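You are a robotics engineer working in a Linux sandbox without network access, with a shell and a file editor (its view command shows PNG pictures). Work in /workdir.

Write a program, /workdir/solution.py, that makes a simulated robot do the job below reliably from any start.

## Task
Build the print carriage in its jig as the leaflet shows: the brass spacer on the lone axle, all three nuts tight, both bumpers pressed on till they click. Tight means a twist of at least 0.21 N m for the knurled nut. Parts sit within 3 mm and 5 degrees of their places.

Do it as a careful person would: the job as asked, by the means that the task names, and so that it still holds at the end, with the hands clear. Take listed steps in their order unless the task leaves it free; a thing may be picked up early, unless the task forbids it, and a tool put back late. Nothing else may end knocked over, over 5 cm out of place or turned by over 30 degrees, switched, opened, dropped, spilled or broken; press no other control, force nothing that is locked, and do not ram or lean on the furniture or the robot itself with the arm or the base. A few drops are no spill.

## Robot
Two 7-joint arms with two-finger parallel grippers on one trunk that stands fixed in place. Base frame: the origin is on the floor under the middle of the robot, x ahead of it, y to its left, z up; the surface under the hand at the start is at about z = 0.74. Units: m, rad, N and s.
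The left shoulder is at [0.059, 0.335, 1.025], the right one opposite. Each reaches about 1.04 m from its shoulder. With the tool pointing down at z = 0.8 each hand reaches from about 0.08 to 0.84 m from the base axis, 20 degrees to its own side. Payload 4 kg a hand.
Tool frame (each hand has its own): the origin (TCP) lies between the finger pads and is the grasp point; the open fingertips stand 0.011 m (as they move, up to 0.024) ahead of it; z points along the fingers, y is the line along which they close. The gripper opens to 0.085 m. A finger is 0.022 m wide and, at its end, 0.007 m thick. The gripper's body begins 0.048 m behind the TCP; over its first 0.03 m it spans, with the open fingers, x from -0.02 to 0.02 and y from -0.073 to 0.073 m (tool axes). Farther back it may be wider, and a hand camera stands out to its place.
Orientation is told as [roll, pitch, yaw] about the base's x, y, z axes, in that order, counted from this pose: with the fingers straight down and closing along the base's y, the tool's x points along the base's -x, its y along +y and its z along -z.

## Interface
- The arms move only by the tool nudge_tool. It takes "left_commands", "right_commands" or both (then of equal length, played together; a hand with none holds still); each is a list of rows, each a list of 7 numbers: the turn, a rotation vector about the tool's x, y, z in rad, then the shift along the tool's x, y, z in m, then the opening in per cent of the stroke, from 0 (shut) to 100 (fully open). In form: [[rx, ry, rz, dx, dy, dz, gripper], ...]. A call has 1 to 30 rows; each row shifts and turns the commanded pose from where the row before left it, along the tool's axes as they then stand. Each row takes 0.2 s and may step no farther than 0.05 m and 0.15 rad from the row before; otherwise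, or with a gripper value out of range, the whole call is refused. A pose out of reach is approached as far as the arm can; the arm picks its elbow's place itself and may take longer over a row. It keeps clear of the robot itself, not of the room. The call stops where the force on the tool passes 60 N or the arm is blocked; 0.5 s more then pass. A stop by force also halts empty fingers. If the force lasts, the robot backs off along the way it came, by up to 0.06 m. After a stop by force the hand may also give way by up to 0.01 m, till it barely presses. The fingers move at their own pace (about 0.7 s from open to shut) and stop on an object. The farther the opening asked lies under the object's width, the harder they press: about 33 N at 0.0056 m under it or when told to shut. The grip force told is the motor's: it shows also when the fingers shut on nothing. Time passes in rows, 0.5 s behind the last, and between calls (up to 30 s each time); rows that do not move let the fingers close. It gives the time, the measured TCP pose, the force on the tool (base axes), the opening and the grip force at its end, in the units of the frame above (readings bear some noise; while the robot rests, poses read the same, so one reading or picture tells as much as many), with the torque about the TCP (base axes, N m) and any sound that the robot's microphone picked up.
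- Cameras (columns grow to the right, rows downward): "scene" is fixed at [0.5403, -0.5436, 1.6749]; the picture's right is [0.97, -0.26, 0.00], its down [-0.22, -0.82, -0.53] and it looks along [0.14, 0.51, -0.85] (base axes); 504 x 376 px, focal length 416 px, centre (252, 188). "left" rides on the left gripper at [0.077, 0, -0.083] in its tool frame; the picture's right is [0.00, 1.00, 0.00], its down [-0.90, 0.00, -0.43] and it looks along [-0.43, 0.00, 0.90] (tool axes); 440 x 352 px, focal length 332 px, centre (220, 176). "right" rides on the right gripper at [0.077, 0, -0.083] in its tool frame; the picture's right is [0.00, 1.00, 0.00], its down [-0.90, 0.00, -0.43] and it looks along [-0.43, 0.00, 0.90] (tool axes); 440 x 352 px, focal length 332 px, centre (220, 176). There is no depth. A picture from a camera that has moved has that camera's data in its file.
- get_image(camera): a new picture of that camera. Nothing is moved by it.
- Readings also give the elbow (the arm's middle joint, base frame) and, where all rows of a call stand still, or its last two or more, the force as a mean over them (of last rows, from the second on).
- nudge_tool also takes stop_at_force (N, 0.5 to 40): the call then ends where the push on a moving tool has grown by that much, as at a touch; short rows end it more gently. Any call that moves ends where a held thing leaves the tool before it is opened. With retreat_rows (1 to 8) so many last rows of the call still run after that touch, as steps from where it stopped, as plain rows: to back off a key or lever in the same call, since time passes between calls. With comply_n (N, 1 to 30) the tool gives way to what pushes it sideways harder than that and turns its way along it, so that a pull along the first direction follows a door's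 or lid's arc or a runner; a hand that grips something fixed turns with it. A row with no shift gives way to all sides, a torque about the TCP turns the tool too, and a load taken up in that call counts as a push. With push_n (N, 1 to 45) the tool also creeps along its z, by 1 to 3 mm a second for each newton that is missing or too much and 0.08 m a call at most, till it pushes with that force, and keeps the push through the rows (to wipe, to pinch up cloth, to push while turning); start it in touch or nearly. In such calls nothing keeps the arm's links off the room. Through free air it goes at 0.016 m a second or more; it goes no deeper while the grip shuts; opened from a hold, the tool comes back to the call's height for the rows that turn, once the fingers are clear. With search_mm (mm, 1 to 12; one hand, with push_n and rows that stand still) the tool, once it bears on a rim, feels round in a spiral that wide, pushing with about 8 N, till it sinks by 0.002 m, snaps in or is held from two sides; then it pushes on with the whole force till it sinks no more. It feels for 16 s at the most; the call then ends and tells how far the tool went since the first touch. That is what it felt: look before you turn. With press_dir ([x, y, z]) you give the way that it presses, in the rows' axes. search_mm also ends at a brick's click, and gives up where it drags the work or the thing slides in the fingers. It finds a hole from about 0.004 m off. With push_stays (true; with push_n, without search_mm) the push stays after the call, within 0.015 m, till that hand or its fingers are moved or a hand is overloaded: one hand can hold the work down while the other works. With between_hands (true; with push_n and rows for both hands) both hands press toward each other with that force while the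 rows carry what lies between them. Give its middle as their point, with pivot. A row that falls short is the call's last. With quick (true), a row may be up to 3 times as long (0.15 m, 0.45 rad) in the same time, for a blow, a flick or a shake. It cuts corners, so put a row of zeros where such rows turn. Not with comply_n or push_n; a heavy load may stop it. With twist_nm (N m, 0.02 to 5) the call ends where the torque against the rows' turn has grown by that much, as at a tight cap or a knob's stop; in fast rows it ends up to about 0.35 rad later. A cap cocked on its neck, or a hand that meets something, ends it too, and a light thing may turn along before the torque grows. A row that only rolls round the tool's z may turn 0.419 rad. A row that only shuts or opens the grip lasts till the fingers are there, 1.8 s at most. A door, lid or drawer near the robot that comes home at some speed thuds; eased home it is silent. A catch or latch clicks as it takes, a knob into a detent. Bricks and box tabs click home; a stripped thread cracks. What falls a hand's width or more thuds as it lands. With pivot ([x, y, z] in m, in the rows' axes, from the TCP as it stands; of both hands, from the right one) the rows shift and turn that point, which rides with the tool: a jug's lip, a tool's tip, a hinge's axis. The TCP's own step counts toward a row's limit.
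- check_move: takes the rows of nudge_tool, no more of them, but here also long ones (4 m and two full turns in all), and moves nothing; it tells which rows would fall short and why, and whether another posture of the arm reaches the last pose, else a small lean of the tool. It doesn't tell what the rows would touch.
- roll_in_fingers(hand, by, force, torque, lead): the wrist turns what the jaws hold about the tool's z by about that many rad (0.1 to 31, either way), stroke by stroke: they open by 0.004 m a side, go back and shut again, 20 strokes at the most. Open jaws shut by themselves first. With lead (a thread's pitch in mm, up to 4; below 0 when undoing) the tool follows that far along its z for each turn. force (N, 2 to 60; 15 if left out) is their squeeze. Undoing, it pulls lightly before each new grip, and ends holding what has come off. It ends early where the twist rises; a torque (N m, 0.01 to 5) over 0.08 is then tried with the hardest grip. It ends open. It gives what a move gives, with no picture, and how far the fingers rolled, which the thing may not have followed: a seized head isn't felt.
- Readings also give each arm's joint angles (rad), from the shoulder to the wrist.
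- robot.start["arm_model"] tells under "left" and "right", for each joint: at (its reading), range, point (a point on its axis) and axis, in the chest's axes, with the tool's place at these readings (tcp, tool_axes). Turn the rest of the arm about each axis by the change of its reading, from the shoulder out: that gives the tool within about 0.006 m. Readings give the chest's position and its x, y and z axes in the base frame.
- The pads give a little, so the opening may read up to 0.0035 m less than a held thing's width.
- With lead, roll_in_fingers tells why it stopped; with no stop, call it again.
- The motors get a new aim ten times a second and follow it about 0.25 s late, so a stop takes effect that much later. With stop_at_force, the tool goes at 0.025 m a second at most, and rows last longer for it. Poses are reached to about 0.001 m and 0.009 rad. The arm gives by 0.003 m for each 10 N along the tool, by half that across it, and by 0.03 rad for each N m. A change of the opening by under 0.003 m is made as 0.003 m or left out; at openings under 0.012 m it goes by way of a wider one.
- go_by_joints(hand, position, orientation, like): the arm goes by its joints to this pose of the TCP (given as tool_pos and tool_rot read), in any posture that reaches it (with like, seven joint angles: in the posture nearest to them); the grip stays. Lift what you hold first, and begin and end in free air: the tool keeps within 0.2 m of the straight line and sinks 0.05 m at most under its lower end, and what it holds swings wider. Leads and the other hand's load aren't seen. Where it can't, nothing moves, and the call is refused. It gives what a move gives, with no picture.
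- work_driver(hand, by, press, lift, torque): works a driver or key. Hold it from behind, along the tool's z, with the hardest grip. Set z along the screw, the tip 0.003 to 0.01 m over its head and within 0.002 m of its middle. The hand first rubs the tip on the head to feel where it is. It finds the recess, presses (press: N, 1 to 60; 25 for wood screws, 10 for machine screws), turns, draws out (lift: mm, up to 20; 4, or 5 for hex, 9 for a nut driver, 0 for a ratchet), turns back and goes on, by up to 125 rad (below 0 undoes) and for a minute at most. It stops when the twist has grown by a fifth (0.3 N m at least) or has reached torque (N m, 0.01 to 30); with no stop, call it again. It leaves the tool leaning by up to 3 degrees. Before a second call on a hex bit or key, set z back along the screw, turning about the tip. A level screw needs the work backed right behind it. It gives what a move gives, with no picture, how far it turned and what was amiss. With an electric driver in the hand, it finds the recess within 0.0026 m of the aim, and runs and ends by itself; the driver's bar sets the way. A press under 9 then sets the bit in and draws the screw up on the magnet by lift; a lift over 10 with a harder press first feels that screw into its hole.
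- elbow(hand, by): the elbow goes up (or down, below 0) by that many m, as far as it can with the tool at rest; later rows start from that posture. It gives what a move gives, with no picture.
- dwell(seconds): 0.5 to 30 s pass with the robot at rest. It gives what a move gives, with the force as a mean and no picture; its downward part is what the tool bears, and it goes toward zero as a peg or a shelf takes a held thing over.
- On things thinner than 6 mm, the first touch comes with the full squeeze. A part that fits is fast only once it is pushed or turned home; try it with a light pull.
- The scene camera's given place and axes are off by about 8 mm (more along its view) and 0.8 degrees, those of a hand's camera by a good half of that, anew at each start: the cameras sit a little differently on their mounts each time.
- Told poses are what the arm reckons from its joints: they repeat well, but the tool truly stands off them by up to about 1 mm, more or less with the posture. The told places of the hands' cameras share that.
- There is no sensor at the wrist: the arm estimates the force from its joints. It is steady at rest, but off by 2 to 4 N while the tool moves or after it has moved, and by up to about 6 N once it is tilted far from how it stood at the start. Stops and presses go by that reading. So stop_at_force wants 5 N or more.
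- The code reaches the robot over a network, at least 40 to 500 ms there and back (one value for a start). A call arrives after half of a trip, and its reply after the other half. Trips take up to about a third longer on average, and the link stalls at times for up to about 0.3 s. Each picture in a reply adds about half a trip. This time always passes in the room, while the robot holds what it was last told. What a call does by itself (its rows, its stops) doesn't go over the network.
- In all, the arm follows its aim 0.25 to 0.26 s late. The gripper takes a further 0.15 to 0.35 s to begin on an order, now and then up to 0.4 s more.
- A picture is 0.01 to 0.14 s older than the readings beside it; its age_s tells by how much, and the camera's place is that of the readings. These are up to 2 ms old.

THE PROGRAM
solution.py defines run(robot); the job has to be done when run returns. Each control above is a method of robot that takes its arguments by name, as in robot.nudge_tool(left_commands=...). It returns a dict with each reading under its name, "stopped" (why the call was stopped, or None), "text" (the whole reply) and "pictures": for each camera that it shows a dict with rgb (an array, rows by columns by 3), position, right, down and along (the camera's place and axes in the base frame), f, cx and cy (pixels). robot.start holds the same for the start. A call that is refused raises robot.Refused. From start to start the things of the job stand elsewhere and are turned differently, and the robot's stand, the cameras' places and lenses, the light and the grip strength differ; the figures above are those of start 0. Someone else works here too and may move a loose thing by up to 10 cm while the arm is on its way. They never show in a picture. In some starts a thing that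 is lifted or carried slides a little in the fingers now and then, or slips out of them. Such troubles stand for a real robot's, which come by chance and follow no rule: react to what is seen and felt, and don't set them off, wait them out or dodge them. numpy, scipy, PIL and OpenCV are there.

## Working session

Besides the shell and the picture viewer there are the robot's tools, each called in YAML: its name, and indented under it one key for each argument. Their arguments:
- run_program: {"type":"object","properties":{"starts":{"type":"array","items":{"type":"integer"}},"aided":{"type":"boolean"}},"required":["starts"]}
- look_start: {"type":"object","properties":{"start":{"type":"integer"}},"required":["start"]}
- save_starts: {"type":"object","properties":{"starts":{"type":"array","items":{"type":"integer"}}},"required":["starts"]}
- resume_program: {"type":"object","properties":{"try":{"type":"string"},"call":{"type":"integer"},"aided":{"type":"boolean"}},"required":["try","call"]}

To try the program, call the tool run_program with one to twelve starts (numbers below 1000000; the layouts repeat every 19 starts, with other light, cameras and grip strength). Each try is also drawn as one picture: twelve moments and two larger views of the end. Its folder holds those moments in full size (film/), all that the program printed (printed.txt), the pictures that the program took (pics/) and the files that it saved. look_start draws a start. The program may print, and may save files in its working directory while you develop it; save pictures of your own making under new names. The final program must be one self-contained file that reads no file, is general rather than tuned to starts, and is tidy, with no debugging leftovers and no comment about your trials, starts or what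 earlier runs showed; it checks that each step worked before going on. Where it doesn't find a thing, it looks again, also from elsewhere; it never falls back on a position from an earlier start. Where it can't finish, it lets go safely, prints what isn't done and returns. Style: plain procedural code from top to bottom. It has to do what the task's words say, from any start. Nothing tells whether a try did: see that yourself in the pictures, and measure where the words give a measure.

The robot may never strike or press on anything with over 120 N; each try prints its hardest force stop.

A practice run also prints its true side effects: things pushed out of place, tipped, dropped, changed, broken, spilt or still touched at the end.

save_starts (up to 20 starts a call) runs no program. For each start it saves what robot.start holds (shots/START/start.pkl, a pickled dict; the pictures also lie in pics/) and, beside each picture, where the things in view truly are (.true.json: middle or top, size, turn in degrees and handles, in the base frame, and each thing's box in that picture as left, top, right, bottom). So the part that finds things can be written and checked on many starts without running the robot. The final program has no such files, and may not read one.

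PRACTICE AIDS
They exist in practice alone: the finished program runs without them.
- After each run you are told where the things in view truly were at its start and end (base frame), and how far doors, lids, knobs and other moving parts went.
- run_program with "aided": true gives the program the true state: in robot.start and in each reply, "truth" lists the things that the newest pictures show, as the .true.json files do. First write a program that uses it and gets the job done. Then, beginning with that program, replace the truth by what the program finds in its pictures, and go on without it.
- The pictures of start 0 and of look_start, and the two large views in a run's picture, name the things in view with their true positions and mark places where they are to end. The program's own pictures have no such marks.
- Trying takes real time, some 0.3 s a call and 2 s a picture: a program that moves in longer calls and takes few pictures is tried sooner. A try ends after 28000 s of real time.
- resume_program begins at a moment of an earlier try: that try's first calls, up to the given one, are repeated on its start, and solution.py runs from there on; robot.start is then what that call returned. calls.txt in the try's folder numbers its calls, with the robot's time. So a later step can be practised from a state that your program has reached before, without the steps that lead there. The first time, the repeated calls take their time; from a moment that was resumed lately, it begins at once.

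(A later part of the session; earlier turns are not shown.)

```bash
cd /workdir; cat src/a_head.py src/b_vision.py
```

```text
"""Build the print carriage in its jig: spacers, wheels, bumpers, yoke, nuts.

A pose of a hand is [x, y, z, roll, pitch, yaw], as the robot reads it. A pose
of a thing is [x, y, z, yaw], with z at its underside. Things are found and
measured with the hand cameras, which are first calibrated on the carriage plate.
One arm works at a time, while the other is parked.
"""
import re
from types import SimpleNamespace

import cv2
import numpy as np
from scipy import ndimage
from scipy.optimize import least_squares, linear_sum_assignment, minimize
from scipy.spatial import cKDTree
from scipy.spatial.transform import Rotation

TABLE = 0.74
TABLE_COLOUR = np.array([160.0, 132.0, 92.0])

# The robot.
SIDE = {"left": 1, "right": -1}
SHOULDER = {hand: np.array([0.06, 0.33 * side, 1.0247]) for hand, side in SIDE.items()}
WRIST_TO_TCP = 0.3095
REACH = (0.26, 0.724)           # from the shoulder to the wrist
TWIST_RANGE = (0.2, 5.2)        # of the yaw, outward from the arm's heading
FINGERS_DOWN = np.diag([-1.0, 1.0, -1.0])
CAMERA_PLACE = np.array([0.077, 0.0, -0.083])
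CAMERA_AXES = np.array([[0.0, -0.903, -0.4296], [1.0, 0.0, 0.0], [0.0, -0.4296, 0.903]])
STROKE = 0.085
PARK_JOINTS = [-0.6, 0.15, -0.4, 1.95, 0.1, 1.05, 2.2]
TIPPING = np.array([0.63, 0.63 - np.pi / 2])     # two leans, a quarter turn apart, that clear the table
STILL = [0.0] * 6
MAP_CELL = 0.004

# The plate in its own frame: z from its top face, x away from the lone axle.
PLATE_TOP = 0.764
PLATE_HALF = (0.0617, 0.0996)
JIG_HALF = (0.077, 0.1345)
JIG_BASE = -0.018
QUARTERS = [(1, 1), (1, -1), (-1, 1), (-1, -1)]
CLAMPS = [((0.0585 * x, 0.097 * y), (0.0125, 0.012)) for x, y in QUARTERS]      # middle and half sizes
BOLTS = [(0.060 * x, 0.124 * y) for x, y in QUARTERS]
AXLES = [(-0.036, 0.0), (0.034, 0.058), (0.034, -0.058)]
PEGS = [(-0.036, 0.078), (-0.036, -0.078)]
SCREWS = [(-0.050, 0.040), (-0.050, -0.040), (0.0451, 0.018), (0.0451, -0.018)]
AXLE_TOP = 0.051
PEG_TOP = 0.0107
NUT_TRAVEL = 0.0073             # from the top of the thread until the nut is tight

# The parts: width in the fingers, height, how far over the underside the fingertips stay.
WIDTH = {"brass spacer": 0.023, "round spacer": 0.021, "wheel": 0.044,
         "bumper": 0.023, "yoke": 0.028, "nut": 0.028}
HEIGHT = {"brass spacer": 0.012, "round spacer": 0.012, "wheel": 0.015,
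          "bumper": 0.020, "yoke": 0.010, "nut": 0.018}
WAIST = {kind: 0.013 if kind == "nut" else height / 2 for kind, height in HEIGHT.items()}
TIP_GAP = {"brass spacer": 0.002, "round spacer": 0.002, "wheel": 0.002,
           "bumper": 0.005, "yoke": 0.002, "nut": 0.005}
COLOUR_RING = {"brass spacer": ("yellow", 7, 11), "round spacer": ("steel", 7, 10), "wheel": ("grey", 16, 20),
               "bumper": ("orange", 0, 9), "yoke": ("yellow", 0, 12), "nut": ("steel", 6, 13)}      # radii in mm
LEAST_TRUST = {"brass spacer": 0.5, "round spacer": 0.7, "wheel": 0.4, "bumper": 0.85, "yoke": 0.0, "nut": 0.82}
HEXAGON = [(0.0133 * np.cos(angle), 0.0133 * np.sin(angle)) for angle in np.radians(range(30, 360, 60))]
YOKE_CORNERS = [(0.048, -0.074), (0.048, 0.074), (0.020, 0.074), (0.020, 0.014),
                (-0.052, 0.014), (-0.052, -0.014), (0.020, -0.014), (0.020, -0.074)]

# The round parts as convex pieces, and the marks on their ends, each told by heights and radii.
PROFILE = {"brass spacer": [[(0.0005, 0.0133), (0.0115, 0.0133)]], "round spacer": [[(0, 0.0105), (0.012, 0.0105)]],
           "wheel": [[(0.001, 0.022), (0.014, 0.022)]], "bumper": [[(0, 0.0115), (0.016, 0.0115), (0.02, 0.008)]],
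           "nut": [[(0, 0.0078), (0.008, 0.0078)], [(0.008, 0.014), (0.018, 0.014)]]}
END_MARKS = {"brass spacer": [(0, 0.0065), (0.012, 0.0065)], "round spacer": [(0, 0.007), (0.012, 0.007)],
             "wheel": [(0, 0.014), (0.015, 0.014)], "bumper": [(0, 0.005)], "yoke": [],
             "nut": [(0, 0.005), (0.018, 0.004)]}

# The leaflet's steps: the part, and its seats on the plate.
STEPS = [("brass spacer", [(*AXLES[0], 0.0)]),
         ("round spacer", [(*axle, 0.0) for axle in AXLES[1:]]),
         ("wheel", [(*axle, 0.012) for axle in AXLES]),
         ("bumper", [(*peg, 0.0) for peg in PEGS]),
         ("yoke", [(0.0, 0.0, 0.031)]),
         ("nut", [(*axle, 0.041) for axle in AXLES])]

# Layers of a picture in which edges are measured, and the eyes that an edge shows to.
# An edge in the layer HUE may rise or fall: a grey part stands before a warm or a blue ground.
STEEL, YELLOW, ORANGE, BLUE, HUE = range(5)
ANY_SIDE, FROM_BEHIND, FROM_FRONT = 0, 1, -1


# ---------------------------------------------------------------- geometry

def turned(points, yaw):
    """Points or vectors (x, y, z) turned about the vertical."""
    return np.asarray(points) @ Rotation.from_euler("z", yaw).as_matrix().T


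def placed(points, pose):
    """Points of a thing's own frame in the base frame."""
    return turned(points, pose[3]) + pose[:3]


def relative(points, pose):
    """Points of the base frame in a thing's own frame."""
    return turned(np.asarray(points) - pose[:3], -pose[3])


def wrapped(angle, period=2 * np.pi):
    return (angle + period / 2) % period - period / 2


def raised(pose, height):
    return pose + height * np.eye(len(pose))[2]


def at_height(eye, points, z):
    """Where the rays from an eye through the points pass a height."""
    return eye + (points - eye) * (z - eye[2]) / (points[..., 2:] - eye[2])


def box_distance(points, half_x, half_y):
    return np.linalg.norm(np.maximum(abs(points[..., :2]) - [half_x, half_y], 0), axis=-1)


# ---------------------------------------------------------------- outlines
# An outline has one row for each edge point: the point, the direction in which
# its layer falls off, the layer, and the side from which the edge is seen.

def ring(centre, z, radius, falls, layer, side=ANY_SIDE, count=28):
    angle = np.arange(count) * 2 * np.pi / count
    outward = np.c_[np.cos(angle), np.sin(angle), np.zeros(count)]
    return np.c_[np.r_[centre, z] + radius * outward, falls * outward, np.tile([layer, side], (count, 1))]


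def polygon(corners, z, layer, side):
    rows = []
    for a, b in zip(np.array(corners), np.roll(corners, -1, axis=0)):
        length = np.linalg.norm(b - a)
        along = (b - a) / length
        for share in np.linspace(0.0025, length - 0.0025, max(5, int(length / 0.005))):
            rows.append([*(a + share * along), z, along[1], -along[0], 0, layer, side])
    return np.array(rows)


def outline(kind):
    middle = (0.0, 0.0)
    if kind == "plate":
        x, y = PLATE_HALF
        return np.vstack([polygon([(x, -y), (x, y), (-x, y), (-x, -y)], -0.001, BLUE, FROM_BEHIND),
                          *[ring(screw, 0.0007, 0.004, -1, BLUE, count=16) for screw in SCREWS],
                          *[ring(axle, AXLE_TOP, 0.003, 1, STEEL, count=16) for axle in AXLES],
                          *[ring(peg, PEG_TOP, 0.0043, 1, STEEL, count=16) for peg in PEGS]])
    top = HEIGHT[kind]
    if kind == "yoke":
        return np.vstack([polygon(YOKE_CORNERS, top, YELLOW, FROM_BEHIND),
                          polygon(YOKE_CORNERS, 0.0005, YELLOW, FROM_FRONT),
                          *[ring(axle, top, 0.0045, -1, YELLOW, FROM_BEHIND) for axle in AXLES]])
    if kind == "bumper":
        return np.vstack([ring(middle, 0.0165, 0.011, 1, ORANGE, FROM_BEHIND, 48),
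                          ring(middle, 0.0, 0.0113, 1, ORANGE, FROM_FRONT, 48)])
    if kind == "brass spacer":
        return np.vstack([ring(middle, top, 0.0067, -1, YELLOW), ring(middle, top, 0.0116, 1, YELLOW, FROM_BEHIND)])
    if kind == "wheel":
        return np.vstack([ring(middle, top, 0.0097, -1, ORANGE), ring(middle, top, 0.0119, 1, ORANGE),
                          ring(middle, top, 0.0073, -1, STEEL), ring(middle, top, 0.0142, 1, STEEL),
                          ring(middle, top - 0.002, 0.0218, 1, HUE, FROM_BEHIND, 48),
                          ring(middle, 0.002, 0.0218, 1, HUE, FROM_FRONT)])
    if kind == "round spacer":
        return np.vstack([ring(middle, top, 0.0071, -1, STEEL), ring(middle, top, 0.0102, 1, STEEL, FROM_FRONT),
                          ring(middle, top, 0.0104, 1, HUE, FROM_BEHIND, 48)])
    return np.vstack([ring(middle, top, 0.004, -1, STEEL), ring(middle, top - 0.001, 0.0135, 1, HUE, FROM_BEHIND, 48)])


# ---------------------------------------------------------------- pictures

def tint(rgb):
    """How much warmer and redder than the table the pixels are, and how bright against it."""
    level = np.log((np.maximum(rgb, 0) + 6) / (TABLE_COLOUR + 6))
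    return level[..., 0] - level[..., 2], level[..., 0] - level[..., 1], np.exp(level[..., 1])


def table_colour(pictures, guess):
    """The table's colour in these pictures, found from a guess at it."""
    pixels = np.vstack([cv2.blur(picture["rgb"], (5, 5))[::4, ::4].reshape(-1, 3) for picture in pictures])
    for tolerance in (0.15, 0.12, 0.1):
        warmth, redness, brightness = tint(pixels * (TABLE_COLOUR / guess))
        alike = (abs(warmth) < tolerance) & (abs(redness) < tolerance) & (brightness > 0.45)
        if alike.mean() > 0.08:
            guess = np.median(pixels[alike], axis=0)
    return guess


def make_view(picture, colour, mount, opening=STROKE):
    """A picture balanced on the table's colour, with its edge layers and its camera."""
    rgb = (picture["rgb"] * (TABLE_COLOUR / table_colour([picture], colour))).astype(np.float32)
    rgb = cv2.GaussianBlur(rgb, (0, 0), 0.7)
    red, green, blue = rgb.transpose(2, 0, 1)
    axes = Rotation.from_matrix(np.array([picture["right"], picture["down"], picture["along"]]).T).as_matrix()
    tool_axes = axes @ CAMERA_AXES.T
    layers = np.stack([rgb.min(axis=2), 0.9 * green - 1.3 * blue, red - green, blue - red, blue - red])
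    view = SimpleNamespace(rgb=rgb, layers=layers,
                           focus=picture["f"], centre=np.array([picture["cx"], picture["cy"]]) - 0.5,
                           told_eye=np.array(picture["position"]), told_axes=axes, opening=opening,
                           tool_axes=tool_axes, tcp=picture["position"] - tool_axes @ CAMERA_PLACE)
    return mounted(view, mount)


def mounted(view, mount):
    """The view with its camera shifted and turned on the mount."""
    eye = view.told_eye + view.told_axes @ mount[:3]
    axes = view.told_axes @ Rotation.from_rotvec(mount[3:]).as_matrix()
    return SimpleNamespace(**{**vars(view), "eye": eye, "axes": axes})


def project(view, points):
    seen = (points - view.eye) @ view.axes
    return view.centre + view.focus * seen[..., :2] / np.maximum(seen[..., 2:], 1e-3)


def tip_lead(opening):
    """How far the fingertips stand ahead of the TCP."""
    return np.interp(opening, [0.021, 0.030, 0.044, 0.051, 0.070, STROKE], [0.024, 0.0236, 0.022, 0.0206, 0.016, 0.0107])


def in_sight(view, points):
    """Whether the points are inside the picture and not behind a finger."""
    pixel = project(view, points)
    seen = ((pixel > 1) & (pixel < np.array(view.rgb.shape[1::-1]) - 2)).all(axis=-1)
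    eye = (view.eye - view.tcp) @ view.tool_axes
    ray = (points - view.eye) @ view.tool_axes
    for x in (0.013, 0.004, -0.004, -0.013):
        share = (x - eye[0]) / np.minimum(ray[..., 0], -1e-6)
        y, z = eye[1] + share * ray[..., 1], eye[2] + share * ray[..., 2]
        seen &= (share > 1) | (abs(y) < view.opening / 2 - 0.002) | (z > tip_lead(view.opening) + 0.002)
    return seen


def grid(centre, half, cell):
    """A square of level points round a centre, with rows along x and columns along y."""
    steps = np.arange(-half, half + cell / 2, cell)
    return np.stack(np.meshgrid(steps, steps, [0.0], indexing="ij"), axis=-1)[:, :, 0] + centre


def colour_masks(rgb):
    warmth, redness, brightness = tint(rgb)
    return {"table": (abs(warmth) < 0.2) & (brightness > 0.4),
            "steel": (warmth < -0.24) & (warmth > -0.9) & (brightness > 0.45),
            "grey": (warmth < -0.15) & (warmth > -0.9),
            "yellow": (warmth > 0.3) & (redness < 0.35),
            "orange": (warmth > 0.4) & (redness >= 0.35),
            "blue": warmth < -1.1,
            "dim": rgb.max(axis=-1) < 85,
            "dark": brightness < 0.28}


def colours(view, points):
    """Masks over a grid of points: what is in sight there, and what it looks like."""
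    rgb = cv2.remap(view.rgb, project(view, points).astype(np.float32), None, cv2.INTER_LINEAR)
    seen = in_sight(view, points)
    return {"seen": seen, **{name: mask & seen for name, mask in colour_masks(rgb).items()}}


def colour_share(view, pose, z, radius, colour):
    """How much of a circle round a thing's axis has this colour."""
    return colours(view, placed(ring((0, 0), z, radius, 0, 0)[None, :, :3], pose))[colour].mean()


# ---------------------------------------------------------------- measuring

def sample(view, pixels, layer):
    layer = np.broadcast_to(layer, pixels.shape[:-1])
    return ndimage.map_coordinates(view.layers, [layer, pixels[..., 1], pixels[..., 0]], order=1, mode="nearest")


def contrast(view, before, after, layer):
    fall = sample(view, before, layer) - sample(view, after, layer)
    return np.where(layer == HUE, abs(fall), fall)


def facing(view, edges, pose):
    """The rows of an outline that this view can show."""
    points, falls = placed(edges[:, :3], pose), turned(edges[:, 3:6], pose[3])
    shown = edges[:, 7] * np.sum((points - view.eye) * falls, axis=1) >= 0
    return edges[shown & in_sight(view, points)]


def best_shift(view, edges, pose, shifts):
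    """Of the given shifts of a pose, the one that lays the outline best on the picture."""
    points = placed(edges[:, :3], pose) + shifts[:, None]
    step = 0.0012 * turned(edges[:, 3:6], pose[3])
    fall = contrast(view, project(view, points - step), project(view, points + step), edges[:, 6])
    return shifts[np.clip(fall, -20, 45).sum(axis=1).argmax()]


def measure_edges(view, edges, pose, span):
    """The edge points that show within a span of the outline: own place, pixel and normal."""
    points, falls = placed(edges[:, :3], pose), turned(edges[:, 3:6], pose[3])
    track = project(view, points[:, None] + np.linspace(-span, span, 25)[:, None] * falls[:, None])
    along = project(view, points + 1e-4 * np.cross([0, 0, 1], falls)) - project(view, points)
    normal = along[:, ::-1] * [1, -1] / np.linalg.norm(along, axis=1, keepdims=True)
    normal *= np.sign(np.sum(normal * (track[:, -1] - track[:, 0]), axis=1))[:, None]
    fall = contrast(view, track - normal[:, None], track + normal[:, None], edges[:, 6:7])
    row, peak = np.arange(len(edges)), fall.argmax(axis=1)
    near = np.linalg.norm(track - track[row, peak][:, None], axis=2) < 2.5
    weight = np.maximum(fall - 0.6 * fall[row, peak][:, None], 0) * near + 1e-9
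    pixel = (weight[..., None] * track).sum(axis=1) / weight.sum(axis=1)[:, None]
    found = (fall[row, peak] > 9) & (peak > 0) & (peak < 24)
    return edges[found, :3], pixel[found], normal[found]


def misfit(view, measured, pose):
    points, pixel, normal = measured
    return np.sum((project(view, placed(points, pose)) - pixel) * normal, axis=1)


def solve(errors, start):
    return least_squares(errors, start, loss="cauchy", f_scale=0.5, x_scale=0.001, max_nfev=25).x


def locate(view, kind, guess, within, doubt=(0.01, 0.01, 1e-5, 0.1)):
    """A thing's pose near a guess, and the share of its outline that bears it out."""
    edges = facing(view, outline(kind), guess)
    if len(edges) < 16:
        return np.array(guess), 0.0
    pose = guess + np.r_[best_shift(view, edges, guess, grid(0.0, within, 0.001).reshape(-1, 3)), 0]
    for span in (0.004 if kind == "yoke" else 0.002, 0.002, 0.0015):
        measured = measure_edges(view, edges, pose, span)
        start = pose
        pose = solve(lambda new: np.r_[misfit(view, measured, new), 0.3 * (new - start) / doubt], start)
    return pose, np.sum(abs(misfit(view, measured, pose)) < 1.0) / len(edges)


def calibrate(views, plate):
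    """The camera's mount and the plate's pose, from several views of the plate."""
    shifts = np.vstack([grid([0, 0, z], 0.02, 0.002).reshape(-1, 3) for z in (-0.01, -0.005, 0, 0.005, 0.01)])
    measures = []
    for view in views:
        edges = facing(view, outline("plate"), plate)
        pose = plate + np.r_[best_shift(view, edges[edges[:, 6] == BLUE], plate, shifts), 0]
        pose, _ = locate(view, "plate", pose, 0.002, (0.01, 0.01, 0.01, 0.1))
        measures.append(measure_edges(view, facing(view, outline("plate"), pose), pose, 0.002))

    def errors(values):
        misfits = [misfit(mounted(view, values[:6]), measured, plate + np.insert(values[6:], 2, 0))
                   for view, measured in zip(views, measures)]
        return np.r_[np.concatenate(misfits), values[3:6] * 300]

    values = least_squares(errors, np.zeros(9), loss="soft_l1", x_scale=0.001).x
    for span in (0.002, 0.0015):
        pose = plate + np.insert(values[6:], 2, 0)
        edges = [facing(mounted(view, values[:6]), outline("plate"), pose) for view in views]
        measures = [measure_edges(mounted(view, values[:6]), rows, pose, span) for view, rows in zip(views, edges)]
        values = solve(errors, values)
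    share = np.sum(abs(errors(values)) < 1.0) / sum(map(len, edges))
    return values[:6], plate + np.insert(values[6:], 2, 0), share


# ---------------------------------------------------------------- finding

def ground_grid(view, z, half, cell):
    """A grid of points at a height, round the place that the camera looks at."""
    return grid(at_height(view.eye, view.eye + view.axes[:, 2], z), half, cell)


def spot_plate(view):
    """The plate's pose if the whole of it shows, else None. The screws tell its ends apart."""
    points = ground_grid(view, PLATE_TOP, 0.5, 0.002)
    blue = ndimage.binary_opening(colours(view, points)["blue"], iterations=2)
    labels, count = ndimage.label(blue)
    for label in range(1, count + 1):
        cells = (points[labels == label][:, :2] * 1000).astype(np.float32)
        (x, y), sides, angle = cv2.minAreaRect(cells)
        if np.allclose(sorted(sides), 2000 * np.array(PLATE_HALF), atol=14) and 4 * len(cells) > 0.7 * np.prod(sides):
            yaw = np.radians(angle) + (0 if sides[0] < sides[1] else np.pi / 2)
            fits = [locate(view, "plate", np.array([x / 1000, y / 1000, PLATE_TOP, wrapped(yaw + turn)]),
                           0.008, (0.01, 0.01, 0.01, 0.1)) for turn in (0, np.pi)]
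            return max(fits, key=lambda fit: fit[1])[0] * [1, 1, 0, 1] + [0, 0, PLATE_TOP, 0]
    return None


def ring_mean(mask, inner, outer):
    radius = np.hypot(*np.mgrid[-outer:outer + 1, -outer:outer + 1])
    kernel = ((radius >= inner) & (radius <= outer)).astype(np.float32)
    return cv2.filter2D(mask.astype(np.float32), -1, kernel / kernel.sum(), borderType=cv2.BORDER_CONSTANT)


def spot_round_parts(view, points, masks):
    """Guesses at the round parts: a ring of the part's colour with bare table round it."""
    for kind, clear in (("brass spacer", 17), ("round spacer", 13), ("wheel", 26), ("bumper", 17), ("nut", 18)):
        colour, inner, outer = COLOUR_RING[kind]
        own, bare = ring_mean(masks[colour], inner, outer), ring_mean(masks["table"], clear, clear + 4)
        score = cv2.GaussianBlur(own + 0.3 * bare, (0, 0), 2.5)
        peaks = (own > 0.6) & (bare > 0.45) & (score == cv2.dilate(score, np.ones((13, 13), np.uint8)))
        for point in points[peaks]:
            x, y, _ = at_height(view.eye, point, TABLE + HEIGHT[kind] * (0.5 if kind == "bumper" else 1.0))
            yield kind, np.array([x, y, TABLE, 0.0])


def yoke_distance(points):
    """How far points of the yoke's own frame lie outside it, seen from above."""
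    return np.minimum(box_distance(points - [0.034, 0, 0], 0.014, 0.074),
                      box_distance(points - [-0.016, 0, 0], 0.036, 0.014))


def spot_yoke(view, points, masks):
    """Guesses at the yoke: a large yellow patch, and the turn that covers most of it."""
    labels, count = ndimage.label(masks["yellow"])
    areas = np.bincount(labels.ravel())
    for label in np.flatnonzero((areas > 2500) & (areas < 9000)):
        patch = at_height(view.eye, points[labels == label][::5], TABLE + 0.005)
        middle = np.r_[patch.mean(axis=0)[:2], TABLE]
        poses = [np.r_[middle - turned([0.0176, 0, 0], yaw), yaw] for yaw in np.radians(np.arange(-180, 180, 2))]
        yield "yoke", min(poses, key=lambda pose: yoke_distance(relative(patch, pose)).sum())


def hexagon_yaw(view, pose):
    """The turn of the brass spacer at which its silhouette covers the most brass."""
    brass = np.clip(view.layers[YELLOW], 0, 30) - 15
    corners = [(*corner, z) for corner in HEXAGON for z in (0.001, 0.010)]

    def cover(yaw):
        hull = cv2.convexHull((16 * project(view, placed(corners, np.r_[pose[:3], yaw]))).astype(np.int32))
        return np.sum(brass * cv2.fillConvexPoly(np.zeros(brass.shape, np.uint8), hull, 255, cv2.LINE_AA, 4))

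    return max(np.radians(np.arange(-30, 30, 3)), key=cover)


def standing_part(kind, pose, trust):
    return SimpleNamespace(kind=kind, pose=pose, trust=trust, tilt=None)


def spot_parts(view, expected):
    """The parts that stand on the table in this view, each with its kind, pose and trust."""
    points = ground_grid(view, TABLE + 0.015, 0.3, 0.001)
    masks = colours(view, points)
    fits = []
    guesses = [(*guess, LEAST_TRUST[guess[0]])
               for guess in [*spot_round_parts(view, points, masks), *spot_yoke(view, points, masks)]]
    for kind, guess, least in guesses + [(part.kind, part.pose, max(LEAST_TRUST[part.kind], 0.75)) for part in expected]:
        pose, trust = locate(view, kind, guess, 0.006)
        if kind == "brass spacer":
            pose[3] = hexagon_yaw(view, pose)
        upside_down = kind == "bumper" and colour_share(view, pose, HEIGHT[kind], 0.002, "dark") > 0.3
        if trust > least and not upside_down:
            fits.append(standing_part(kind, pose, trust))
    parts = []
    for fit in sorted(fits, key=lambda fit: -fit.trust):
        if all(np.linalg.norm((fit.pose - part.pose)[:2]) > 0.02 for part in parts):
            parts.append(fit)
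    return parts
```

```bash
cd /workdir; cat src/bb_fallen.py src/c_motion.py
```

```text
# ---------------------------------------------------------------- fallen parts

def solid(kind):
    """A part as convex pieces, each a set of points about the part's middle."""
    if kind == "yoke":
        pieces = [[(*YOKE_CORNERS[corner], z) for corner in corners for z in (0, HEIGHT[kind])]
                  for corners in ((0, 1, 2, 7), (3, 4, 5, 6))]
    else:
        pieces = [np.vstack([ring((0, 0), z, radius, 0, 0, count=6 if kind == "brass spacer" else 20)[:, :3]
                             for z, radius in piece]) for piece in PROFILE[kind]]
    return [np.array(piece) - [0, 0, HEIGHT[kind] / 2] for piece in pieces]


def resting_tilts(kind):
    """The tilts at which a part comes to rest on the level. A nut may also lie on the rims of its hub and head."""
    return np.radians({"yoke": [0], "nut": [0, 48, 90, 180]}.get(kind, [0, 90, 180]))


def block(centre, half, *heights):
    return np.array([(*(np.array(half) * quarter + centre), z) for quarter in QUARTERS for z in heights])


def post(centre, radius, *heights):
    return np.vstack([ring(centre, z, radius, 0, 0)[:, :3] for z in heights])


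def filled(shape, pieces):
    """The share of each pixel that convex pieces cover. A piece is a set of points, as column and row."""
    canvas = np.zeros(shape[:2], np.uint8)
    for piece in pieces:
        if abs(piece).max() < 5000:
            cv2.fillConvexPoly(canvas, cv2.convexHull(np.int32(16 * piece)), 255, cv2.LINE_AA, 4)
    return canvas / np.float32(255)


def stands_out(view, face):
    """Where a picture differs from the evenly shaded grey of a face."""
    rows, columns = np.indices(face.shape)
    terms = np.stack([rows, columns, np.ones(face.shape)], axis=-1)
    warmth, _, brightness = tint(view.rgb)
    level, plain = np.log(brightness), face
    for tolerance in (0.4, 0.25, 0.25):
        shading = terms @ np.linalg.lstsq(terms[plain], level[plain], rcond=None)[0]
        plain = face & (abs(level - shading) < tolerance)
    return ~plain | (warmth > -0.2)


def strangeness(state, view):
    """For each pixel: 1 if it differs from what is known to be there, below 0 if it agrees, 0 if it cannot be told."""
    masks = colour_masks(view.rgb)
    verdict = np.where(masks["table"], -1.0, 1.0)

    def covered(pieces, pose=state.jig):
        return filled(verdict.shape, [project(view, placed(piece, pose)) for piece in pieces])

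    def paint(cover, strange, plain=0.0):
        verdict[cover] = np.where(strange, 1.0, plain)[cover]

    def paint_slab(pieces, pose, strange, plain):
        paint(ndimage.binary_dilation(covered(pieces, pose) > 0, iterations=3), bright)
        top = covered([piece[piece[:, 2] == piece[:, 2].max()] for piece in pieces], pose) == 1
        top = ndimage.binary_erosion(top, iterations=3, border_value=1)
        paint(top, stands_out(view, top) if strange is None else strange, plain)

    bright = masks["yellow"] | masks["orange"]
    paint_slab([block(0, JIG_HALF, TABLE - PLATE_TOP, JIG_BASE)], state.jig, None, -0.6)
    paint(covered([*[block(middle, np.add(half, 0.002), JIG_BASE, 0) for middle, half in CLAMPS],
                   *[post(bolt, 0.009, JIG_BASE, -0.012) for bolt in BOLTS]]) > 0, bright)
    paint_slab([block(0, PLATE_HALF, JIG_BASE, 0)], state.jig, tint(view.rgb)[0] > -0.9, -1.0)
    paint(covered([*[post(screw, 0.0055, 0) for screw in SCREWS], *[post(peg, 0.006, 0, PEG_TOP) for peg in PEGS],
                   *[post(axle, 0.0075, 0, 0.03) for axle in AXLES]]) > 0, bright)
    for part in sorted(state.parts + state.fitted, key=lambda part: part.pose[2]):
        middle = raised(part.pose, HEIGHT[part.kind] / 2)
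        if part.kind == "yoke":
            paint_slab(solid("yoke"), middle, ~masks["yellow"] & ~masks["table"], -1.0)
            verdict[ndimage.binary_dilation(covered(solid("yoke"), middle) > 0, iterations=5) & masks["yellow"]] = -1.0
            paint(covered([post(axle, 0.006, HEIGHT["yoke"]) for axle in AXLES], part.pose) > 0, masks["orange"])
        else:
            other = bright & ~masks["yellow" if part.kind == "brass spacer" else "orange"]
            paint(covered([1.15 * piece for piece in solid(part.kind)], middle) > 0, other)
    paint(covered([post(axle, 0.0055, 0.03, AXLE_TOP) for axle in AXLES]) > 0, masks["orange"])
    return verdict


def with_evidence(state, view, kind):
    """The view, with how much each pixel speaks for the body of a stray part, and for a mark on its end."""
    masks, verdict = colour_masks(view.rgb), strangeness(state, view)
    colour = COLOUR_RING[kind][0]
    fitting = masks[colour] | masks["dim"] if colour in ("yellow", "orange") else ~(masks["yellow"] | masks["orange"])
    body = np.where((verdict > 0) & fitting, 1.0, np.minimum(verdict, -0.15))
    if kind == "wheel":
        mark = np.select([(masks["steel"] | masks["orange"]) & (verdict > 0), masks["dim"]], [2.0, -0.3], 0.2)
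    else:
        mark = np.where(masks["dark"], 2.0, 0.0 if "spacer" in kind else -1.0)
    return SimpleNamespace(**vars(view), evidence=np.float32(np.dstack([body, mark])))


def evidence_at(view, points):
    """The evidence for a body and for a mark, over a grid of points."""
    both = cv2.remap(view.evidence, project(view, points).astype(np.float32), None, cv2.INTER_LINEAR)
    return both.transpose(2, 0, 1) * in_sight(view, points)


def spot_patches(view, kind):
    """The places just over the table where a strange patch shows that is about as large as the part."""
    points = ground_grid(view, TABLE + 0.012, 0.3, 0.001)
    strange = evidence_at(view, points)[0] > 0
    radius = round(400 * WIDTH[kind])
    own = cv2.GaussianBlur(ring_mean(strange, 0, radius), (0, 0), 3)
    around = ring_mean(strange, 2 * radius + 6, 2 * radius + 10)
    return points[(own > 0.3) & (around < 0.4) & (own == cv2.dilate(own, np.ones((31, 31), np.uint8)))]


def triangulate(views, size, guess):
    """The point near a guess at which all views show the most of a stray part."""
    best = (-np.inf, guess)
    for height in np.arange(TABLE + 0.005, PLATE_TOP + 0.07, 0.003):
        points = grid([*guess[:2], height], 1.5 * size, size / 20)
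        shares = [cv2.GaussianBlur(np.float32(evidence_at(view, points)[0] > 0), (0, 0), 6) for view in views]
        score = np.prod(np.add(shares, 0.02), axis=0) * np.exp(-np.sum(((points - guess)[..., :2] / (2 * size)) ** 2, axis=-1))
        best = max(best, (score.max(), points.reshape(-1, 3)[score.argmax()]), key=lambda pair: pair[0])
    return best[1]


def shadow(eye, pieces, points):
    """The share of each cell of a grid that convex pieces hide from an eye."""
    corner, cell = points[0, 0], points[1, 0, 0] - points[0, 0, 0]
    return filled(points.shape, [(at_height(eye, piece, corner[2]) - corner)[:, 1::-1] / cell for piece in pieces])


def sunk(points, jig):
    """How deep points reach into the table, the jig's base or the plate."""
    x, y, z = relative(points, jig).T
    depths = [np.min([half_x - abs(x), half_y - abs(y), top - z], axis=0)
              for (half_x, half_y), top in ((JIG_HALF, JIG_BASE), (PLATE_HALF, 0.0))]
    return np.max([TABLE - points[:, 2], *depths])


def fit_fallen(views, jig, kind, guess):
    """The middle and the axes of a part that may lie any way near a guess, and the trust in them."""
    pieces = solid(kind)
    corners = np.vstack(pieces)
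    size = np.ptp(corners)
    start = triangulate(views, size, guess)
    points = grid(start, 1.1 * size, size / 45)
    maps = [evidence_at(view, points) for view in views]
    marks = [post((0, 0), radius, z - HEIGHT[kind] / 2) for z, radius in END_MARKS[kind]]
    area = sum(shadow(view.eye, [piece + start for piece in pieces], points).sum() for view in views)

    def unpack(values, attitude):
        return start + 0.004 * values[:3], (Rotation.from_rotvec(0.25 * values[3:]) * attitude).as_matrix()

    def agreement(middle, axes):
        gain = 0.0
        for view, (for_body, for_mark) in zip(views, maps):
            body = shadow(view.eye, [piece @ axes.T + middle for piece in pieces], points)
            shown = [mark for mark in marks if mark[0, 2] * ((view.eye - middle) @ axes[:, 2] - mark[0, 2]) > 0]
            mark = shadow(view.eye, [mark @ axes.T + middle for mark in shown], points)
            gain += np.sum((body - mark) * for_body + mark * for_mark)
        askew = min(0.25, *abs(np.arccos(axes[2, 2].clip(-1, 1)) - resting_tilts(kind)))
        return gain / area - 100 * max(sunk(corners @ axes.T + middle, jig) - 0.001, 0) - 0.08 * askew

    def improve(values, attitude, tries):
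        result = minimize(lambda new: -agreement(*unpack(new, attitude)), values, method="Nelder-Mead",
                          options={"initial_simplex": values + np.eye(7, 6), "maxfev": tries})
        return result.fun, result.x, attitude

    angles = [(tilt, turn) for tilt in resting_tilts(kind)
              for turn in np.arange(8 if kind == "yoke" or np.sin(tilt) > 0.1 else 1) * np.pi / 4]
    fits = [improve(np.zeros(6), Rotation.from_euler("yz", pair), 150) for pair in angles]
    fits = [improve(values, attitude, 300) for _, values, attitude in sorted(fits, key=lambda fit: fit[0])[:4]]
    misfit, values, attitude = min(fits, key=lambda fit: fit[0])
    middle, axes = unpack(values, attitude)
    spill = 0.0
    for view, (for_body, _) in zip(views, maps):
        body = shadow(view.eye, [piece @ axes.T + middle for piece in pieces], points) > 0
        fringe = ndimage.binary_dilation(body, iterations=10) & ~ndimage.binary_dilation(body, iterations=2)
        spill += np.maximum(for_body[fringe], 0).sum()
    return middle, axes, -misfit - spill / area


# ---------------------------------------------------------------- the arms

def hand_axes(pose):
    return Rotation.from_euler("xyz", pose[3:]).as_matrix() @ FINGERS_DOWN


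def heading(hand, point):
    """The direction in which a point lies from the shoulder."""
    x, y = point[:2] - SHOULDER[hand][:2]
    return np.arctan2(y, x)


def twist(hand, pose):
    """How far the hand is turned outward from its arm's heading."""
    middle = np.mean(TWIST_RANGE)
    return middle + wrapped(SIDE[hand] * (pose[5] - heading(hand, pose)) - middle)


def hand_at(hand, point, turn, lean=0.0):
    """The pose of a hand at a point with this twist, and with its fingers tipped forward by the lean."""
    return np.r_[point[:3], 0.0, -lean, heading(hand, point) + SIDE[hand] * turn]


def within_reach(hand, pose):
    """The pose, shifted on the level as far as the arm's length asks."""
    arm = pose[:3] - WRIST_TO_TCP * hand_axes(pose)[:, 2] - SHOULDER[hand]
    radius = np.linalg.norm(arm[:2])
    allowed = np.clip(radius, REACH[0], np.sqrt(REACH[1] ** 2 - arm[2] ** 2))
    return pose + np.r_[arm[:2] * (allowed / radius - 1), 0, 0, 0, 0]


def reaches(hand, pose):
    return (TWIST_RANGE[0] <= twist(hand, pose) <= TWIST_RANGE[1] and SIDE[hand] * heading(hand, pose) > -0.95
            and np.allclose(within_reach(hand, pose), pose))


def measured(state, hand):
    return np.r_[state.reply[hand + "_tool_pos"], state.reply[hand + "_tool_rot"]]


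def width(state, hand):
    return state.reply[hand + "_width"]


def still_held(state, hand):
    return state.held is not None and width(state, hand) > state.held.span - 0.008


def nudge(state, hand, rows, **options):
    """Play rows with the present opening. Returns why the call was stopped, if it was."""
    rows = [[*map(float, row), 100 * state.opening[hand] / STROKE] for row in rows]
    state.reply = state.robot.nudge_tool(**{hand + "_commands": rows}, **options)
    for sound in re.findall(r"\b(snap|click|pop)\b", "".join(re.findall(r"heard:.*", state.reply["text"]))):
        state.clicked = sound != "pop"
    if state.reply["stopped"] or "push_n" in options:
        state.aim[hand] = measured(state, hand)
    return state.reply["stopped"]


def set_opening(state, hand, opening):
    state.opening[hand] = float(min(opening, STROKE))
    nudge(state, hand, [STILL])


def follow(state, hand, path, step=0.04, **options):
    """Go along a path of poses in even rows. Returns why the hand was stopped, if it was."""
    path = np.array([state.aim[hand], *path])
    path[:, 5] = np.unwrap(path[:, 5])
    change = abs(np.diff(path, axis=0))
    effort = np.maximum(np.linalg.norm(change[:, :3], axis=1) / step, change[:, 3:].sum(axis=1) / 0.14)
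    effort = np.r_[0, np.cumsum(effort)]
    marks = np.linspace(0, effort[-1], int(effort[-1]) + 2)
    poses = np.transpose([np.interp(marks, effort, column) for column in path.T])
    rows = [np.r_[Rotation.from_matrix(hand_axes(a).T @ hand_axes(b)).as_rotvec(), (b - a)[:3] @ hand_axes(a)]
            for a, b in zip(poses, poses[1:])] + [STILL]
    for first in range(0, len(rows), 30):
        stopped = nudge(state, hand, rows[first:first + 30], **options)
        if stopped:
            return stopped
    state.aim[hand] = path[-1]
    return None


def move(state, hand, *path, step=0.04):
    """Go along a path through free air."""
    stopped = follow(state, hand, path, step)
    if stopped:
        raise RuntimeError(f"the {hand} hand was stopped on its way: {stopped}")
    if state.held and not still_held(state, hand):
        raise RuntimeError(f"the {state.held.kind} is no longer in the fingers")
    if np.linalg.norm((measured(state, hand) - path[-1])[:3]) > 0.012:
        state.aim[hand] = measured(state, hand)
        raise RuntimeError(f"the {hand} hand fell short of its goal")


def lower(state, hand, height, step=0.002):
    """Go straight down to a height, or until something is touched. Returns whether it was."""
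    goal = raised(state.aim[hand], height - state.aim[hand][2])
    return bool(follow(state, hand, [goal], step, stop_at_force=7))


def jig_points(state):
    """Points on top of the jig, the plate and the parts fitted so far."""
    faces = [((0, 0), JIG_HALF, JIG_BASE), ((0, 0), PLATE_HALF, 0.0), *[(*clamp, 0.0) for clamp in CLAMPS]]
    faces = [[(x + dx, y + dy, z) for dx in np.linspace(-half_x, half_x, int(half_x / 0.003) + 2)
              for dy in np.linspace(-half_y, half_y, int(half_y / 0.003) + 2)] for (x, y), (half_x, half_y), z in faces]
    posts = [*[post(axle, 0.006, 0.01, 0.02, 0.03) for axle in AXLES], *[post(axle, 0.004, 0.04, AXLE_TOP) for axle in AXLES],
             *[post(peg, 0.005, PEG_TOP) for peg in PEGS], *[post(bolt, 0.005, -0.012) for bolt in BOLTS]]
    return np.vstack([placed(np.vstack(faces + posts), state.jig),
                      *[placed(outline(part.kind)[:, :3], part.pose) for part in state.fitted]])


def at_safe_height(state, hand, poses):
    """The poses, raised clear of the loose parts and the jig. A load is carried no higher than it has to be."""
    points, held = jig_points(state), state.held
    for pose in poses:
        overhang = 0.25 * abs(pose[4])
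        if held:
            overhang += 0.1 if held.kind == "yoke" else WIDTH[held.kind] / 2 + 0.018
            gaps = np.maximum(np.linalg.norm((points - pose[:3])[:, :2], axis=1) - overhang, 0)
            height = max(np.max(points[:, 2] + 0.012 - 1.2 * gaps), TABLE + 0.036) + held.offset[2]
        else:
            gap = box_distance(relative(pose[:3], state.jig), *PLATE_HALF) - overhang
            height = np.interp(gap, [0.035, 0.075], [PLATE_TOP + 0.102, TABLE + 0.065])
        yield within_reach(hand, raised(pose, max(height - pose[2], 0)))


def rise(state, hand):
    """Go up from a touch, and take the pose as it is then measured."""
    follow(state, hand, at_safe_height(state, hand, [state.aim[hand]]), 0.012)
    state.aim[hand] = measured(state, hand)


def drawn_back(state, hand, pose):
    """The pose, drawn toward the shoulder until it is no longer behind the jig, where the leaflet stands."""
    arm = pose[:2] - SHOULDER[hand][:2]
    return pose - np.r_[arm * max(pose[0] - state.jig[0] - 0.04, 0) / arm[0], 0, 0, 0, 0]


def travel(state, hand, goal):
    """Go up, over to the goal and down. The hand turns only on the near side of the jig."""
    start = state.aim[hand]
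    corners = [start, drawn_back(state, hand, start), drawn_back(state, hand, goal), goal]
    corners = [np.r_[pose[:3], twist(hand, pose), -pose[4]] for pose in corners]
    points = np.vstack([np.linspace(a, b, 40) for a, b in zip(corners, corners[1:])])
    path = list(at_safe_height(state, hand, [hand_at(hand, point, *point[3:]) for point in points]))
    if path[0][2] > start[2] + 0.002:
        move(state, hand, path[0], step=0.02)
    move(state, hand, *path, step=0.03 if state.held else 0.045)
    if path[-1][2] > goal[2] + 0.001:
        move(state, hand, goal, step=0.015)


def park_pose(hand):
    return hand_at(hand, np.array([0.38, 0.45 * SIDE[hand], 1.0]), 0.6)


def settle(state, hand):
    """Bring the arm by its joints into its parking posture, from which its pose is known exactly."""
    pose = park_pose(hand)
    state.reply = state.robot.go_by_joints(hand=hand, position=pose[:3].tolist(),
                                           orientation=pose[3:].tolist(), like=PARK_JOINTS)
    state.aim[hand] = pose


def park(state, hand):
    if not np.array_equal(state.aim[hand], park_pose(hand)):
        travel(state, hand, park_pose(hand))
        settle(state, hand)
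```

```bash
cd /workdir; cat src/d_looking.py src/e_plan.py
```

```text
# ---------------------------------------------------------------- looking round

def take_picture(state, camera):
    return state.robot.get_image(camera=camera)["pictures"][camera]


def look(state, hand):
    return make_view(take_picture(state, hand), state.colour[hand], state.mount[hand], width(state, hand))


def pictures_from(state, hand, poses):
    pictures = []
    for pose in poses:
        travel(state, hand, within_reach(hand, pose))
        pictures.append(take_picture(state, hand))
    return pictures


def find_plate(state):
    """The plate's rough pose, from the scene camera or else from a hand held high."""
    plate = spot_plate(make_view(take_picture(state, "scene"), TABLE_COLOUR, np.zeros(6), np.inf))
    for hand, side in SIDE.items():
        for x, y in ((0.42, 0.05), (0.54, 0.05), (0.54, 0.25), (0.42, 0.25)):
            if plate is None:
                move(state, hand, hand_at(hand, np.array([x, side * y, 1.08]), 0.3))
                plate = spot_plate(make_view(take_picture(state, hand), TABLE_COLOUR, np.zeros(6)))
        move(state, hand, park_pose(hand))
    if plate is None:
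        raise RuntimeError("the carriage plate is nowhere to be seen")
    return plate


def survey_poses(state, hand, scatter=0.0):
    """Poses from which a hand sees its side of the table; with scatter, other ones each time."""
    poses = []
    for x, y, lean in ((-0.17, 0.38, 0.0), (0.06, 0.40, 0.15), (0.06, 0.22, 0.15), (0.06, 0.04, 0.15),
                       (-0.17, 0.04, 0.0), (-0.17, 0.21, 0.0)):
        back, aside, turn, tip = scatter * state.dice.uniform([0, -0.08, 0, -0.1], [0.06, 0.08, 0.6, 0.3])
        point = np.array([state.jig[0] + x - back, state.jig[1] / 2 + SIDE[hand] * (y + aside), TABLE + 0.24])
        poses.append(hand_at(hand, point, 0.25 + turn, lean + tip))
    return poses


def calibration_poses(state, hand):
    """Poses that show the plate from both its ends, from two heights and with the hand turned."""
    return [hand_at(hand, placed([x, SIDE[hand] * y, z], state.jig), turn)
            for x, y, z, turn in ((-0.02, 0.05, 0.16, 0.3), (-0.02, -0.04, 0.11, 0.3), (0, 0, 0.125, 1.8), (0, 0, 0.125, 3.2))]


def part_distance(part, points):
    """How far points lie outside a part, seen from above."""
    points = relative(points, part.pose)
    if part.kind == "yoke":
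        return yoke_distance(points)
    return np.linalg.norm(points[..., :2], axis=-1) - WIDTH[part.kind] / 2


def take_note(state, view, *expected):
    """Bring the list of loose parts and the map of the open table up to date. Returns the parts seen."""
    bare = ndimage.binary_opening(colours(view, state.ground)["table"], iterations=2)
    state.open_table |= bare
    state.parts = [part for part in state.parts if bare[part_distance(part, state.ground) <= 0].mean() < 0.7]
    seen = [part for part in spot_parts(view, expected) if box_distance(relative(part.pose[:3], state.jig), *JIG_HALF) > 0
            and not (part.kind == "yoke" and any(other.kind == "yoke" for other in state.fitted))]
    for new in seen:
        alike = [old for old in state.parts
                 if old.kind == new.kind == "yoke" or np.linalg.norm((old.pose - new.pose)[:2]) < 0.018]
        if new.trust > 0.6 or all(new.trust > old.trust for old in alike):
            state.parts = [old for old in state.parts if not any(old is other for other in alike)] + [new]
        if new.trust > 0.6 or new.kind != "yoke":
            state.open_table |= part_distance(new, state.ground) < 0.012
    return seen


def get_bearings(state, hand):
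    """Calibrate a hand's camera on the plate, and note what lies on its side of the table."""
    pictures = pictures_from(state, hand, survey_poses(state, hand))
    state.colour[hand] = table_colour(pictures, TABLE_COLOUR)
    for _ in range(3):
        close_ups = pictures_from(state, hand, calibration_poses(state, hand))
        views = [make_view(picture, state.colour[hand], np.zeros(6)) for picture in close_ups]
        guesses = [state.jig, *[pose for pose in map(spot_plate, views) if pose is not None][:1]]
        fits = [calibrate(views, np.r_[guess[:3], wrapped(guess[3] + turn)]) for guess in guesses for turn in (0, np.pi)]
        state.mount[hand], state.jig, share = max(fits, key=lambda fit: fit[2])
        if share > 0.7:
            break
    else:
        raise RuntimeError(f"the {hand} camera does not make out the plate")
    state.plate[hand] = state.jig
    for picture in pictures + close_ups:
        take_note(state, make_view(picture, state.colour[hand], state.mount[hand]))
    state.open_table |= box_distance(relative(state.ground, state.jig), *JIG_HALF) < 0.012
    park(state, hand)


def parts_of(state, kind):
    return [part for part in state.parts if part.kind == kind]


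def over_table(state, point):
    """Whether a point lies over the open table or the jig, or in a small gap of their map."""
    known = ndimage.binary_closing(state.open_table, iterations=10)
    return known[np.linalg.norm((state.ground - point)[..., :2], axis=-1) < 0.009].all()


def strays(state, view, kind):
    """The places on the open table or the jig where a fallen part of this kind may lie, the likeliest first."""
    places = []
    for patch in spot_patches(with_evidence(state, view, kind), kind):
        on_plate = at_height(view.eye, patch, PLATE_TOP + 0.025)
        places.append(on_plate if box_distance(relative(on_plate, state.jig), *PLATE_HALF) < 0.005 else patch)
    origin = view.tcp if state.missed is None else state.missed
    return sorted((place for place in places if over_table(state, place)), key=lambda place: np.linalg.norm(place - origin))


# ---------------------------------------------------------------- planning

def make_grip(kind, lean, span, gap, symmetry, x=0.0, y=0.0, turn=0.0, cost=0.0):
    """A hold at (x, y) of a part's own frame, with the fingertips a gap over its underside.

    Its offset is that of the TCP from the part, in the hand's level axes."""
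    lead = tip_lead(span)
    height = gap + 0.011 * abs(np.sin(lean)) + lead * np.cos(lean)
    offset = turned([x, y, 0.0], -turn) + [(0.015 - lead) * np.sin(lean), 0, height]
    return SimpleNamespace(kind=kind, lean=lean, span=span, symmetry=symmetry, turn=turn, offset=offset, cost=cost)


def fitting_grips(kind, lean, gap=None):
    """The holds in which a part can be fitted: the yoke by its stem, the brass spacer by its flats."""
    hold = (kind, lean, WIDTH[kind], gap or TIP_GAP[kind])
    if kind == "yoke":
        return [make_grip(*hold, 1, x=0.004, turn=turn) for turn in (0, np.pi)]
    return [make_grip(*hold, 6 if kind == "brass spacer" else 24, turn=np.pi / 6)]


def fetching_grips(part, lean):
    """The holds in which a part can be taken up. One on its side is best held across its axis."""
    kind = part.kind
    if part.tilt is None:
        by_bar = [make_grip(kind, lean, WIDTH[kind], TIP_GAP[kind], 1, 0.034, y, turn)
                  for y in (0.03, -0.03) for turn in (np.pi / 2, -np.pi / 2) if kind == "yoke"]
        return fitting_grips(kind, lean) + by_bar
    if round(part.tilt) == 1:
        return [make_grip(kind, lean, WIDTH[kind], 0.002, 2, x=WAIST[kind] - HEIGHT[kind] / 2),
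                make_grip(kind, lean, HEIGHT[kind], 0.002, 2, turn=np.pi / 2, cost=1.5)]
    return fitting_grips(kind, lean, 0.002)


def holding_pose(grip, pose):
    """The pose of the hand that holds a part at this pose."""
    yaw = pose[3] + grip.turn
    return np.r_[pose[:3] + turned(grip.offset, yaw), 0.0, -grip.lean, yaw]


def held_pose(grip, pose):
    """The pose of the part that a hand at this pose holds."""
    return np.r_[pose[:3] - turned(grip.offset, pose[5]), pose[5] - grip.turn]


def obstacles(state, target=None):
    """Points on top of all that stands on the table. What is not known is taken to rise steeply."""
    depth = MAP_CELL * ndimage.distance_transform_edt(~state.open_table)
    shell = (depth > MAP_CELL) & (depth < 0.12)
    unknown = state.ground[shell] + np.outer(2.5 * depth[shell], [0, 0, 1])
    parts = [placed(outline(part.kind)[:, :3], part.pose) for part in state.parts if part is not target]
    return np.vstack([unknown, jig_points(state), *parts])


def crowding(pose, span, points):
    """A cost for what comes near the fingers, opened round a span, their links, the camera or the wrist."""
    near = np.linalg.norm(points[:, :2] - pose[:2], axis=1) < 0.2 + 0.25 * abs(pose[4])
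    points = (points[near] - pose[:3]) @ hand_axes(pose)
    points[:, 1] = abs(points[:, 1])
    inner = span / 2 + 0.008
    boxes = [((-0.011, inner, -0.02), (0.011, inner + 0.01, tip_lead(span))), ((-0.02, 0, -0.09), (0.02, 0.073, -0.02)),
             ((0.02, 0, -0.115), (0.1, 0.025, -0.07)), ((-0.055, 0, -0.25 - 0.15 * abs(pose[4])), (0.085, 0.05, -0.09))]
    gaps = np.array([np.linalg.norm(points - np.clip(points, low, high), axis=1).min(initial=1) for low, high in boxes])
    return np.sum(2 * np.maximum(1 - gaps / 0.02, 0) ** 2 + 10 * (gaps < 0.001))


def best_pose(hand, grip, pose, lift, points=None):
    """The cost and pose of the best way to hold a part at this pose and lift it so far; infinite if there is none."""
    options = [(np.inf, None)]
    for turn in np.arange(grip.symmetry) * 2 * np.pi / grip.symmetry:
        option = holding_pose(grip, pose + [0, 0, 0, turn])
        if reaches(hand, raised(option, lift)):
            cost = 0.15 * abs(twist(hand, option) - 0.4) + 2 * max(-SIDE[hand] * heading(hand, option) - 0.5, 0)
            options.append((grip.cost + cost + (0 if points is None else crowding(option, grip.span, points)), option))
    return min(options, key=lambda option: option[0])


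def seat_pose(state, hand, seat):
    return np.r_[placed(seat, state.plate[hand]), state.plate[hand][3]]


def seat_depth(kind, seat):
    """How far a part goes down over its peg or axle."""
    return (PEG_TOP if kind == "bumper" else AXLE_TOP) - seat[2]


def ways_to_fit(state, kind, seat):
    """The ways to reach a seat: cost, hand, grip and the part's pose there. A nut is best turned upright."""
    for hand in SIDE:
        for lean in (0.0, 0.02, 0.04, 0.06, 0.08, 0.1):
            for grip in fitting_grips(kind, lean):
                cost, pose = best_pose(hand, grip, seat_pose(state, hand, seat), seat_depth(kind, seat) + 0.004)
                if cost < np.inf:
                    yield cost + lean * (200 if kind == "nut" else 20), hand, grip, held_pose(grip, pose)


def way_to_fetch(part, points):
    """The best hand and grip for taking a part up, with its cost."""
    best = (np.inf, None, None)
    for tip in np.arange(0, 0.62, 0.04):
        for hand in SIDE:
            for grip in [grip for lean in {tip, -tip} for grip in fetching_grips(part, lean)]:
                if 4 * tip < best[0]:
                    cost, _ = best_pose(hand, grip, part.pose, 0.03, points)
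                    best = min(best, (cost + 4 * tip, hand, grip), key=lambda way: way[0])
    return best


def plan_move(state, kind, seats):
    """The next move: a part goes to a seat, or first to a place where the hand that will fit it can take it."""
    parts, ways = parts_of(state, kind), [list(ways_to_fit(state, kind, seat)) for seat in seats]
    plans = []
    for part in parts:
        points = obstacles(state, part)
        fetch_cost, fetcher, fetch_grip = way_to_fetch(part, points)
        plans.append([])
        for seat, fits in zip(seats, ways):
            fit_cost, fitter, *_ = min(fits, key=lambda way: way[0], default=(np.inf, None))
            plan = SimpleNamespace(cost=fetch_cost + fit_cost + 3, part=part, hand=fetcher, grip=fetch_grip,
                                   seat=None, fitter=fitter)
            for cost, hand, grip, goal in fits:
                if cost < plan.cost:
                    cost += best_pose(hand, grip, part.pose, 0.03, points)[0]
                if cost < plan.cost:
                    plan = SimpleNamespace(cost=cost, part=part, hand=hand, grip=grip, seat=seat, goal=goal)
            plans[-1].append(plan)
    pairs = zip(*linear_sum_assignment([[min(plan.cost, 1000) for plan in row] for row in plans]))
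    plan = min((plans[row][column] for row, column in pairs), key=lambda plan: plan.cost)
    if plan.cost == np.inf:
        state.parts = [part for part in state.parts if part.kind != kind]
        raise RuntimeError(f"no {kind} can be brought to its seat from where it was seen")
    return plan


def free_spots(state, hand, points, room):
    """Places for the TCP over the table with so much room round them, the nearest first."""
    spots = grid([state.jig[0] - 0.04, 0, TABLE + state.held.offset[2]], 0.5, 0.01).reshape(-1, 3)
    spots = spots[abs(spots[:, 0] - state.jig[0] + 0.04) < 0.15]
    spots = spots[cKDTree(points[:, :2]).query(spots[:, :2])[0] > room]
    return spots[np.argsort(np.linalg.norm(spots - state.aim[hand][:3], axis=1))]


def resting_pose(state, hand, fitter):
    """The hand's pose for setting its part down on the nearest free spot that the fitter reaches with ease."""
    grip, points = state.held, obstacles(state)
    tree, edge = cKDTree(points[:, :2]), outline(grip.kind)[:, :3]
    for room in (0.035, 0.022, 0.01):
        for spot in free_spots(state, hand, points, room + 0.01):
            pose = hand_at(hand, spot, np.clip(twist(hand, state.aim[hand]), 0.25, 5.1), grip.lean)
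            if (0.32 < np.linalg.norm((spot - SHOULDER[fitter])[:2]) < 0.67
                    and SIDE[fitter] * heading(fitter, spot) > -0.85 and reaches(hand, raised(pose, 0.04))
                    and tree.query(placed(edge, held_pose(grip, pose))[:, :2])[0].min() > room
                    and crowding(pose, grip.span, points) < 1):
                return pose
    raise RuntimeError(f"there is no room to set the {grip.kind} down")


def tipping_pose(state, hand):
    """The hand's pose for setting its part down where the hand has room to lean far to both sides."""
    points = obstacles(state)
    for room, limit in ((0.06, 1), (0.04, 3)):
        for spot in free_spots(state, hand, points, room)[::3]:
            for turn in (1.6, 2.0, 1.2):
                poses = [hand_at(hand, spot, turn, lean) for lean in (0.0, *TIPPING)]
                if (SIDE[hand] * spot[1] > 0.1 and all(reaches(hand, raised(pose, 0.05)) for pose in poses)
                        and all(crowding(pose, state.held.span, points) < limit for pose in poses)):
                    return poses[0]
    raise RuntimeError(f"there is no room to turn the {state.held.kind} over")


def quarter_turn(kind, upright, leans, heights):
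    """The hand's poses before and after a quarter turn of a part, about where it would stand upright.

    The part's waist lies at these heights then, and as deep in the fingers as the table allows."""
    sin, cos = np.sin(leans), np.cos(leans)
    x, z = np.linalg.solve(np.c_[sin, cos], 0.011 * abs(sin) + tip_lead(WIDTH[kind]) * cos - heights + [0.0015, 0])
    waists = [np.r_[upright[:2], TABLE + height, 0, -lean, upright[5]] for lean, height in zip(leans, heights)]
    return [waist - np.r_[hand_axes(waist) @ [x, 0, z], 0, 0, 0] for waist in waists]
```

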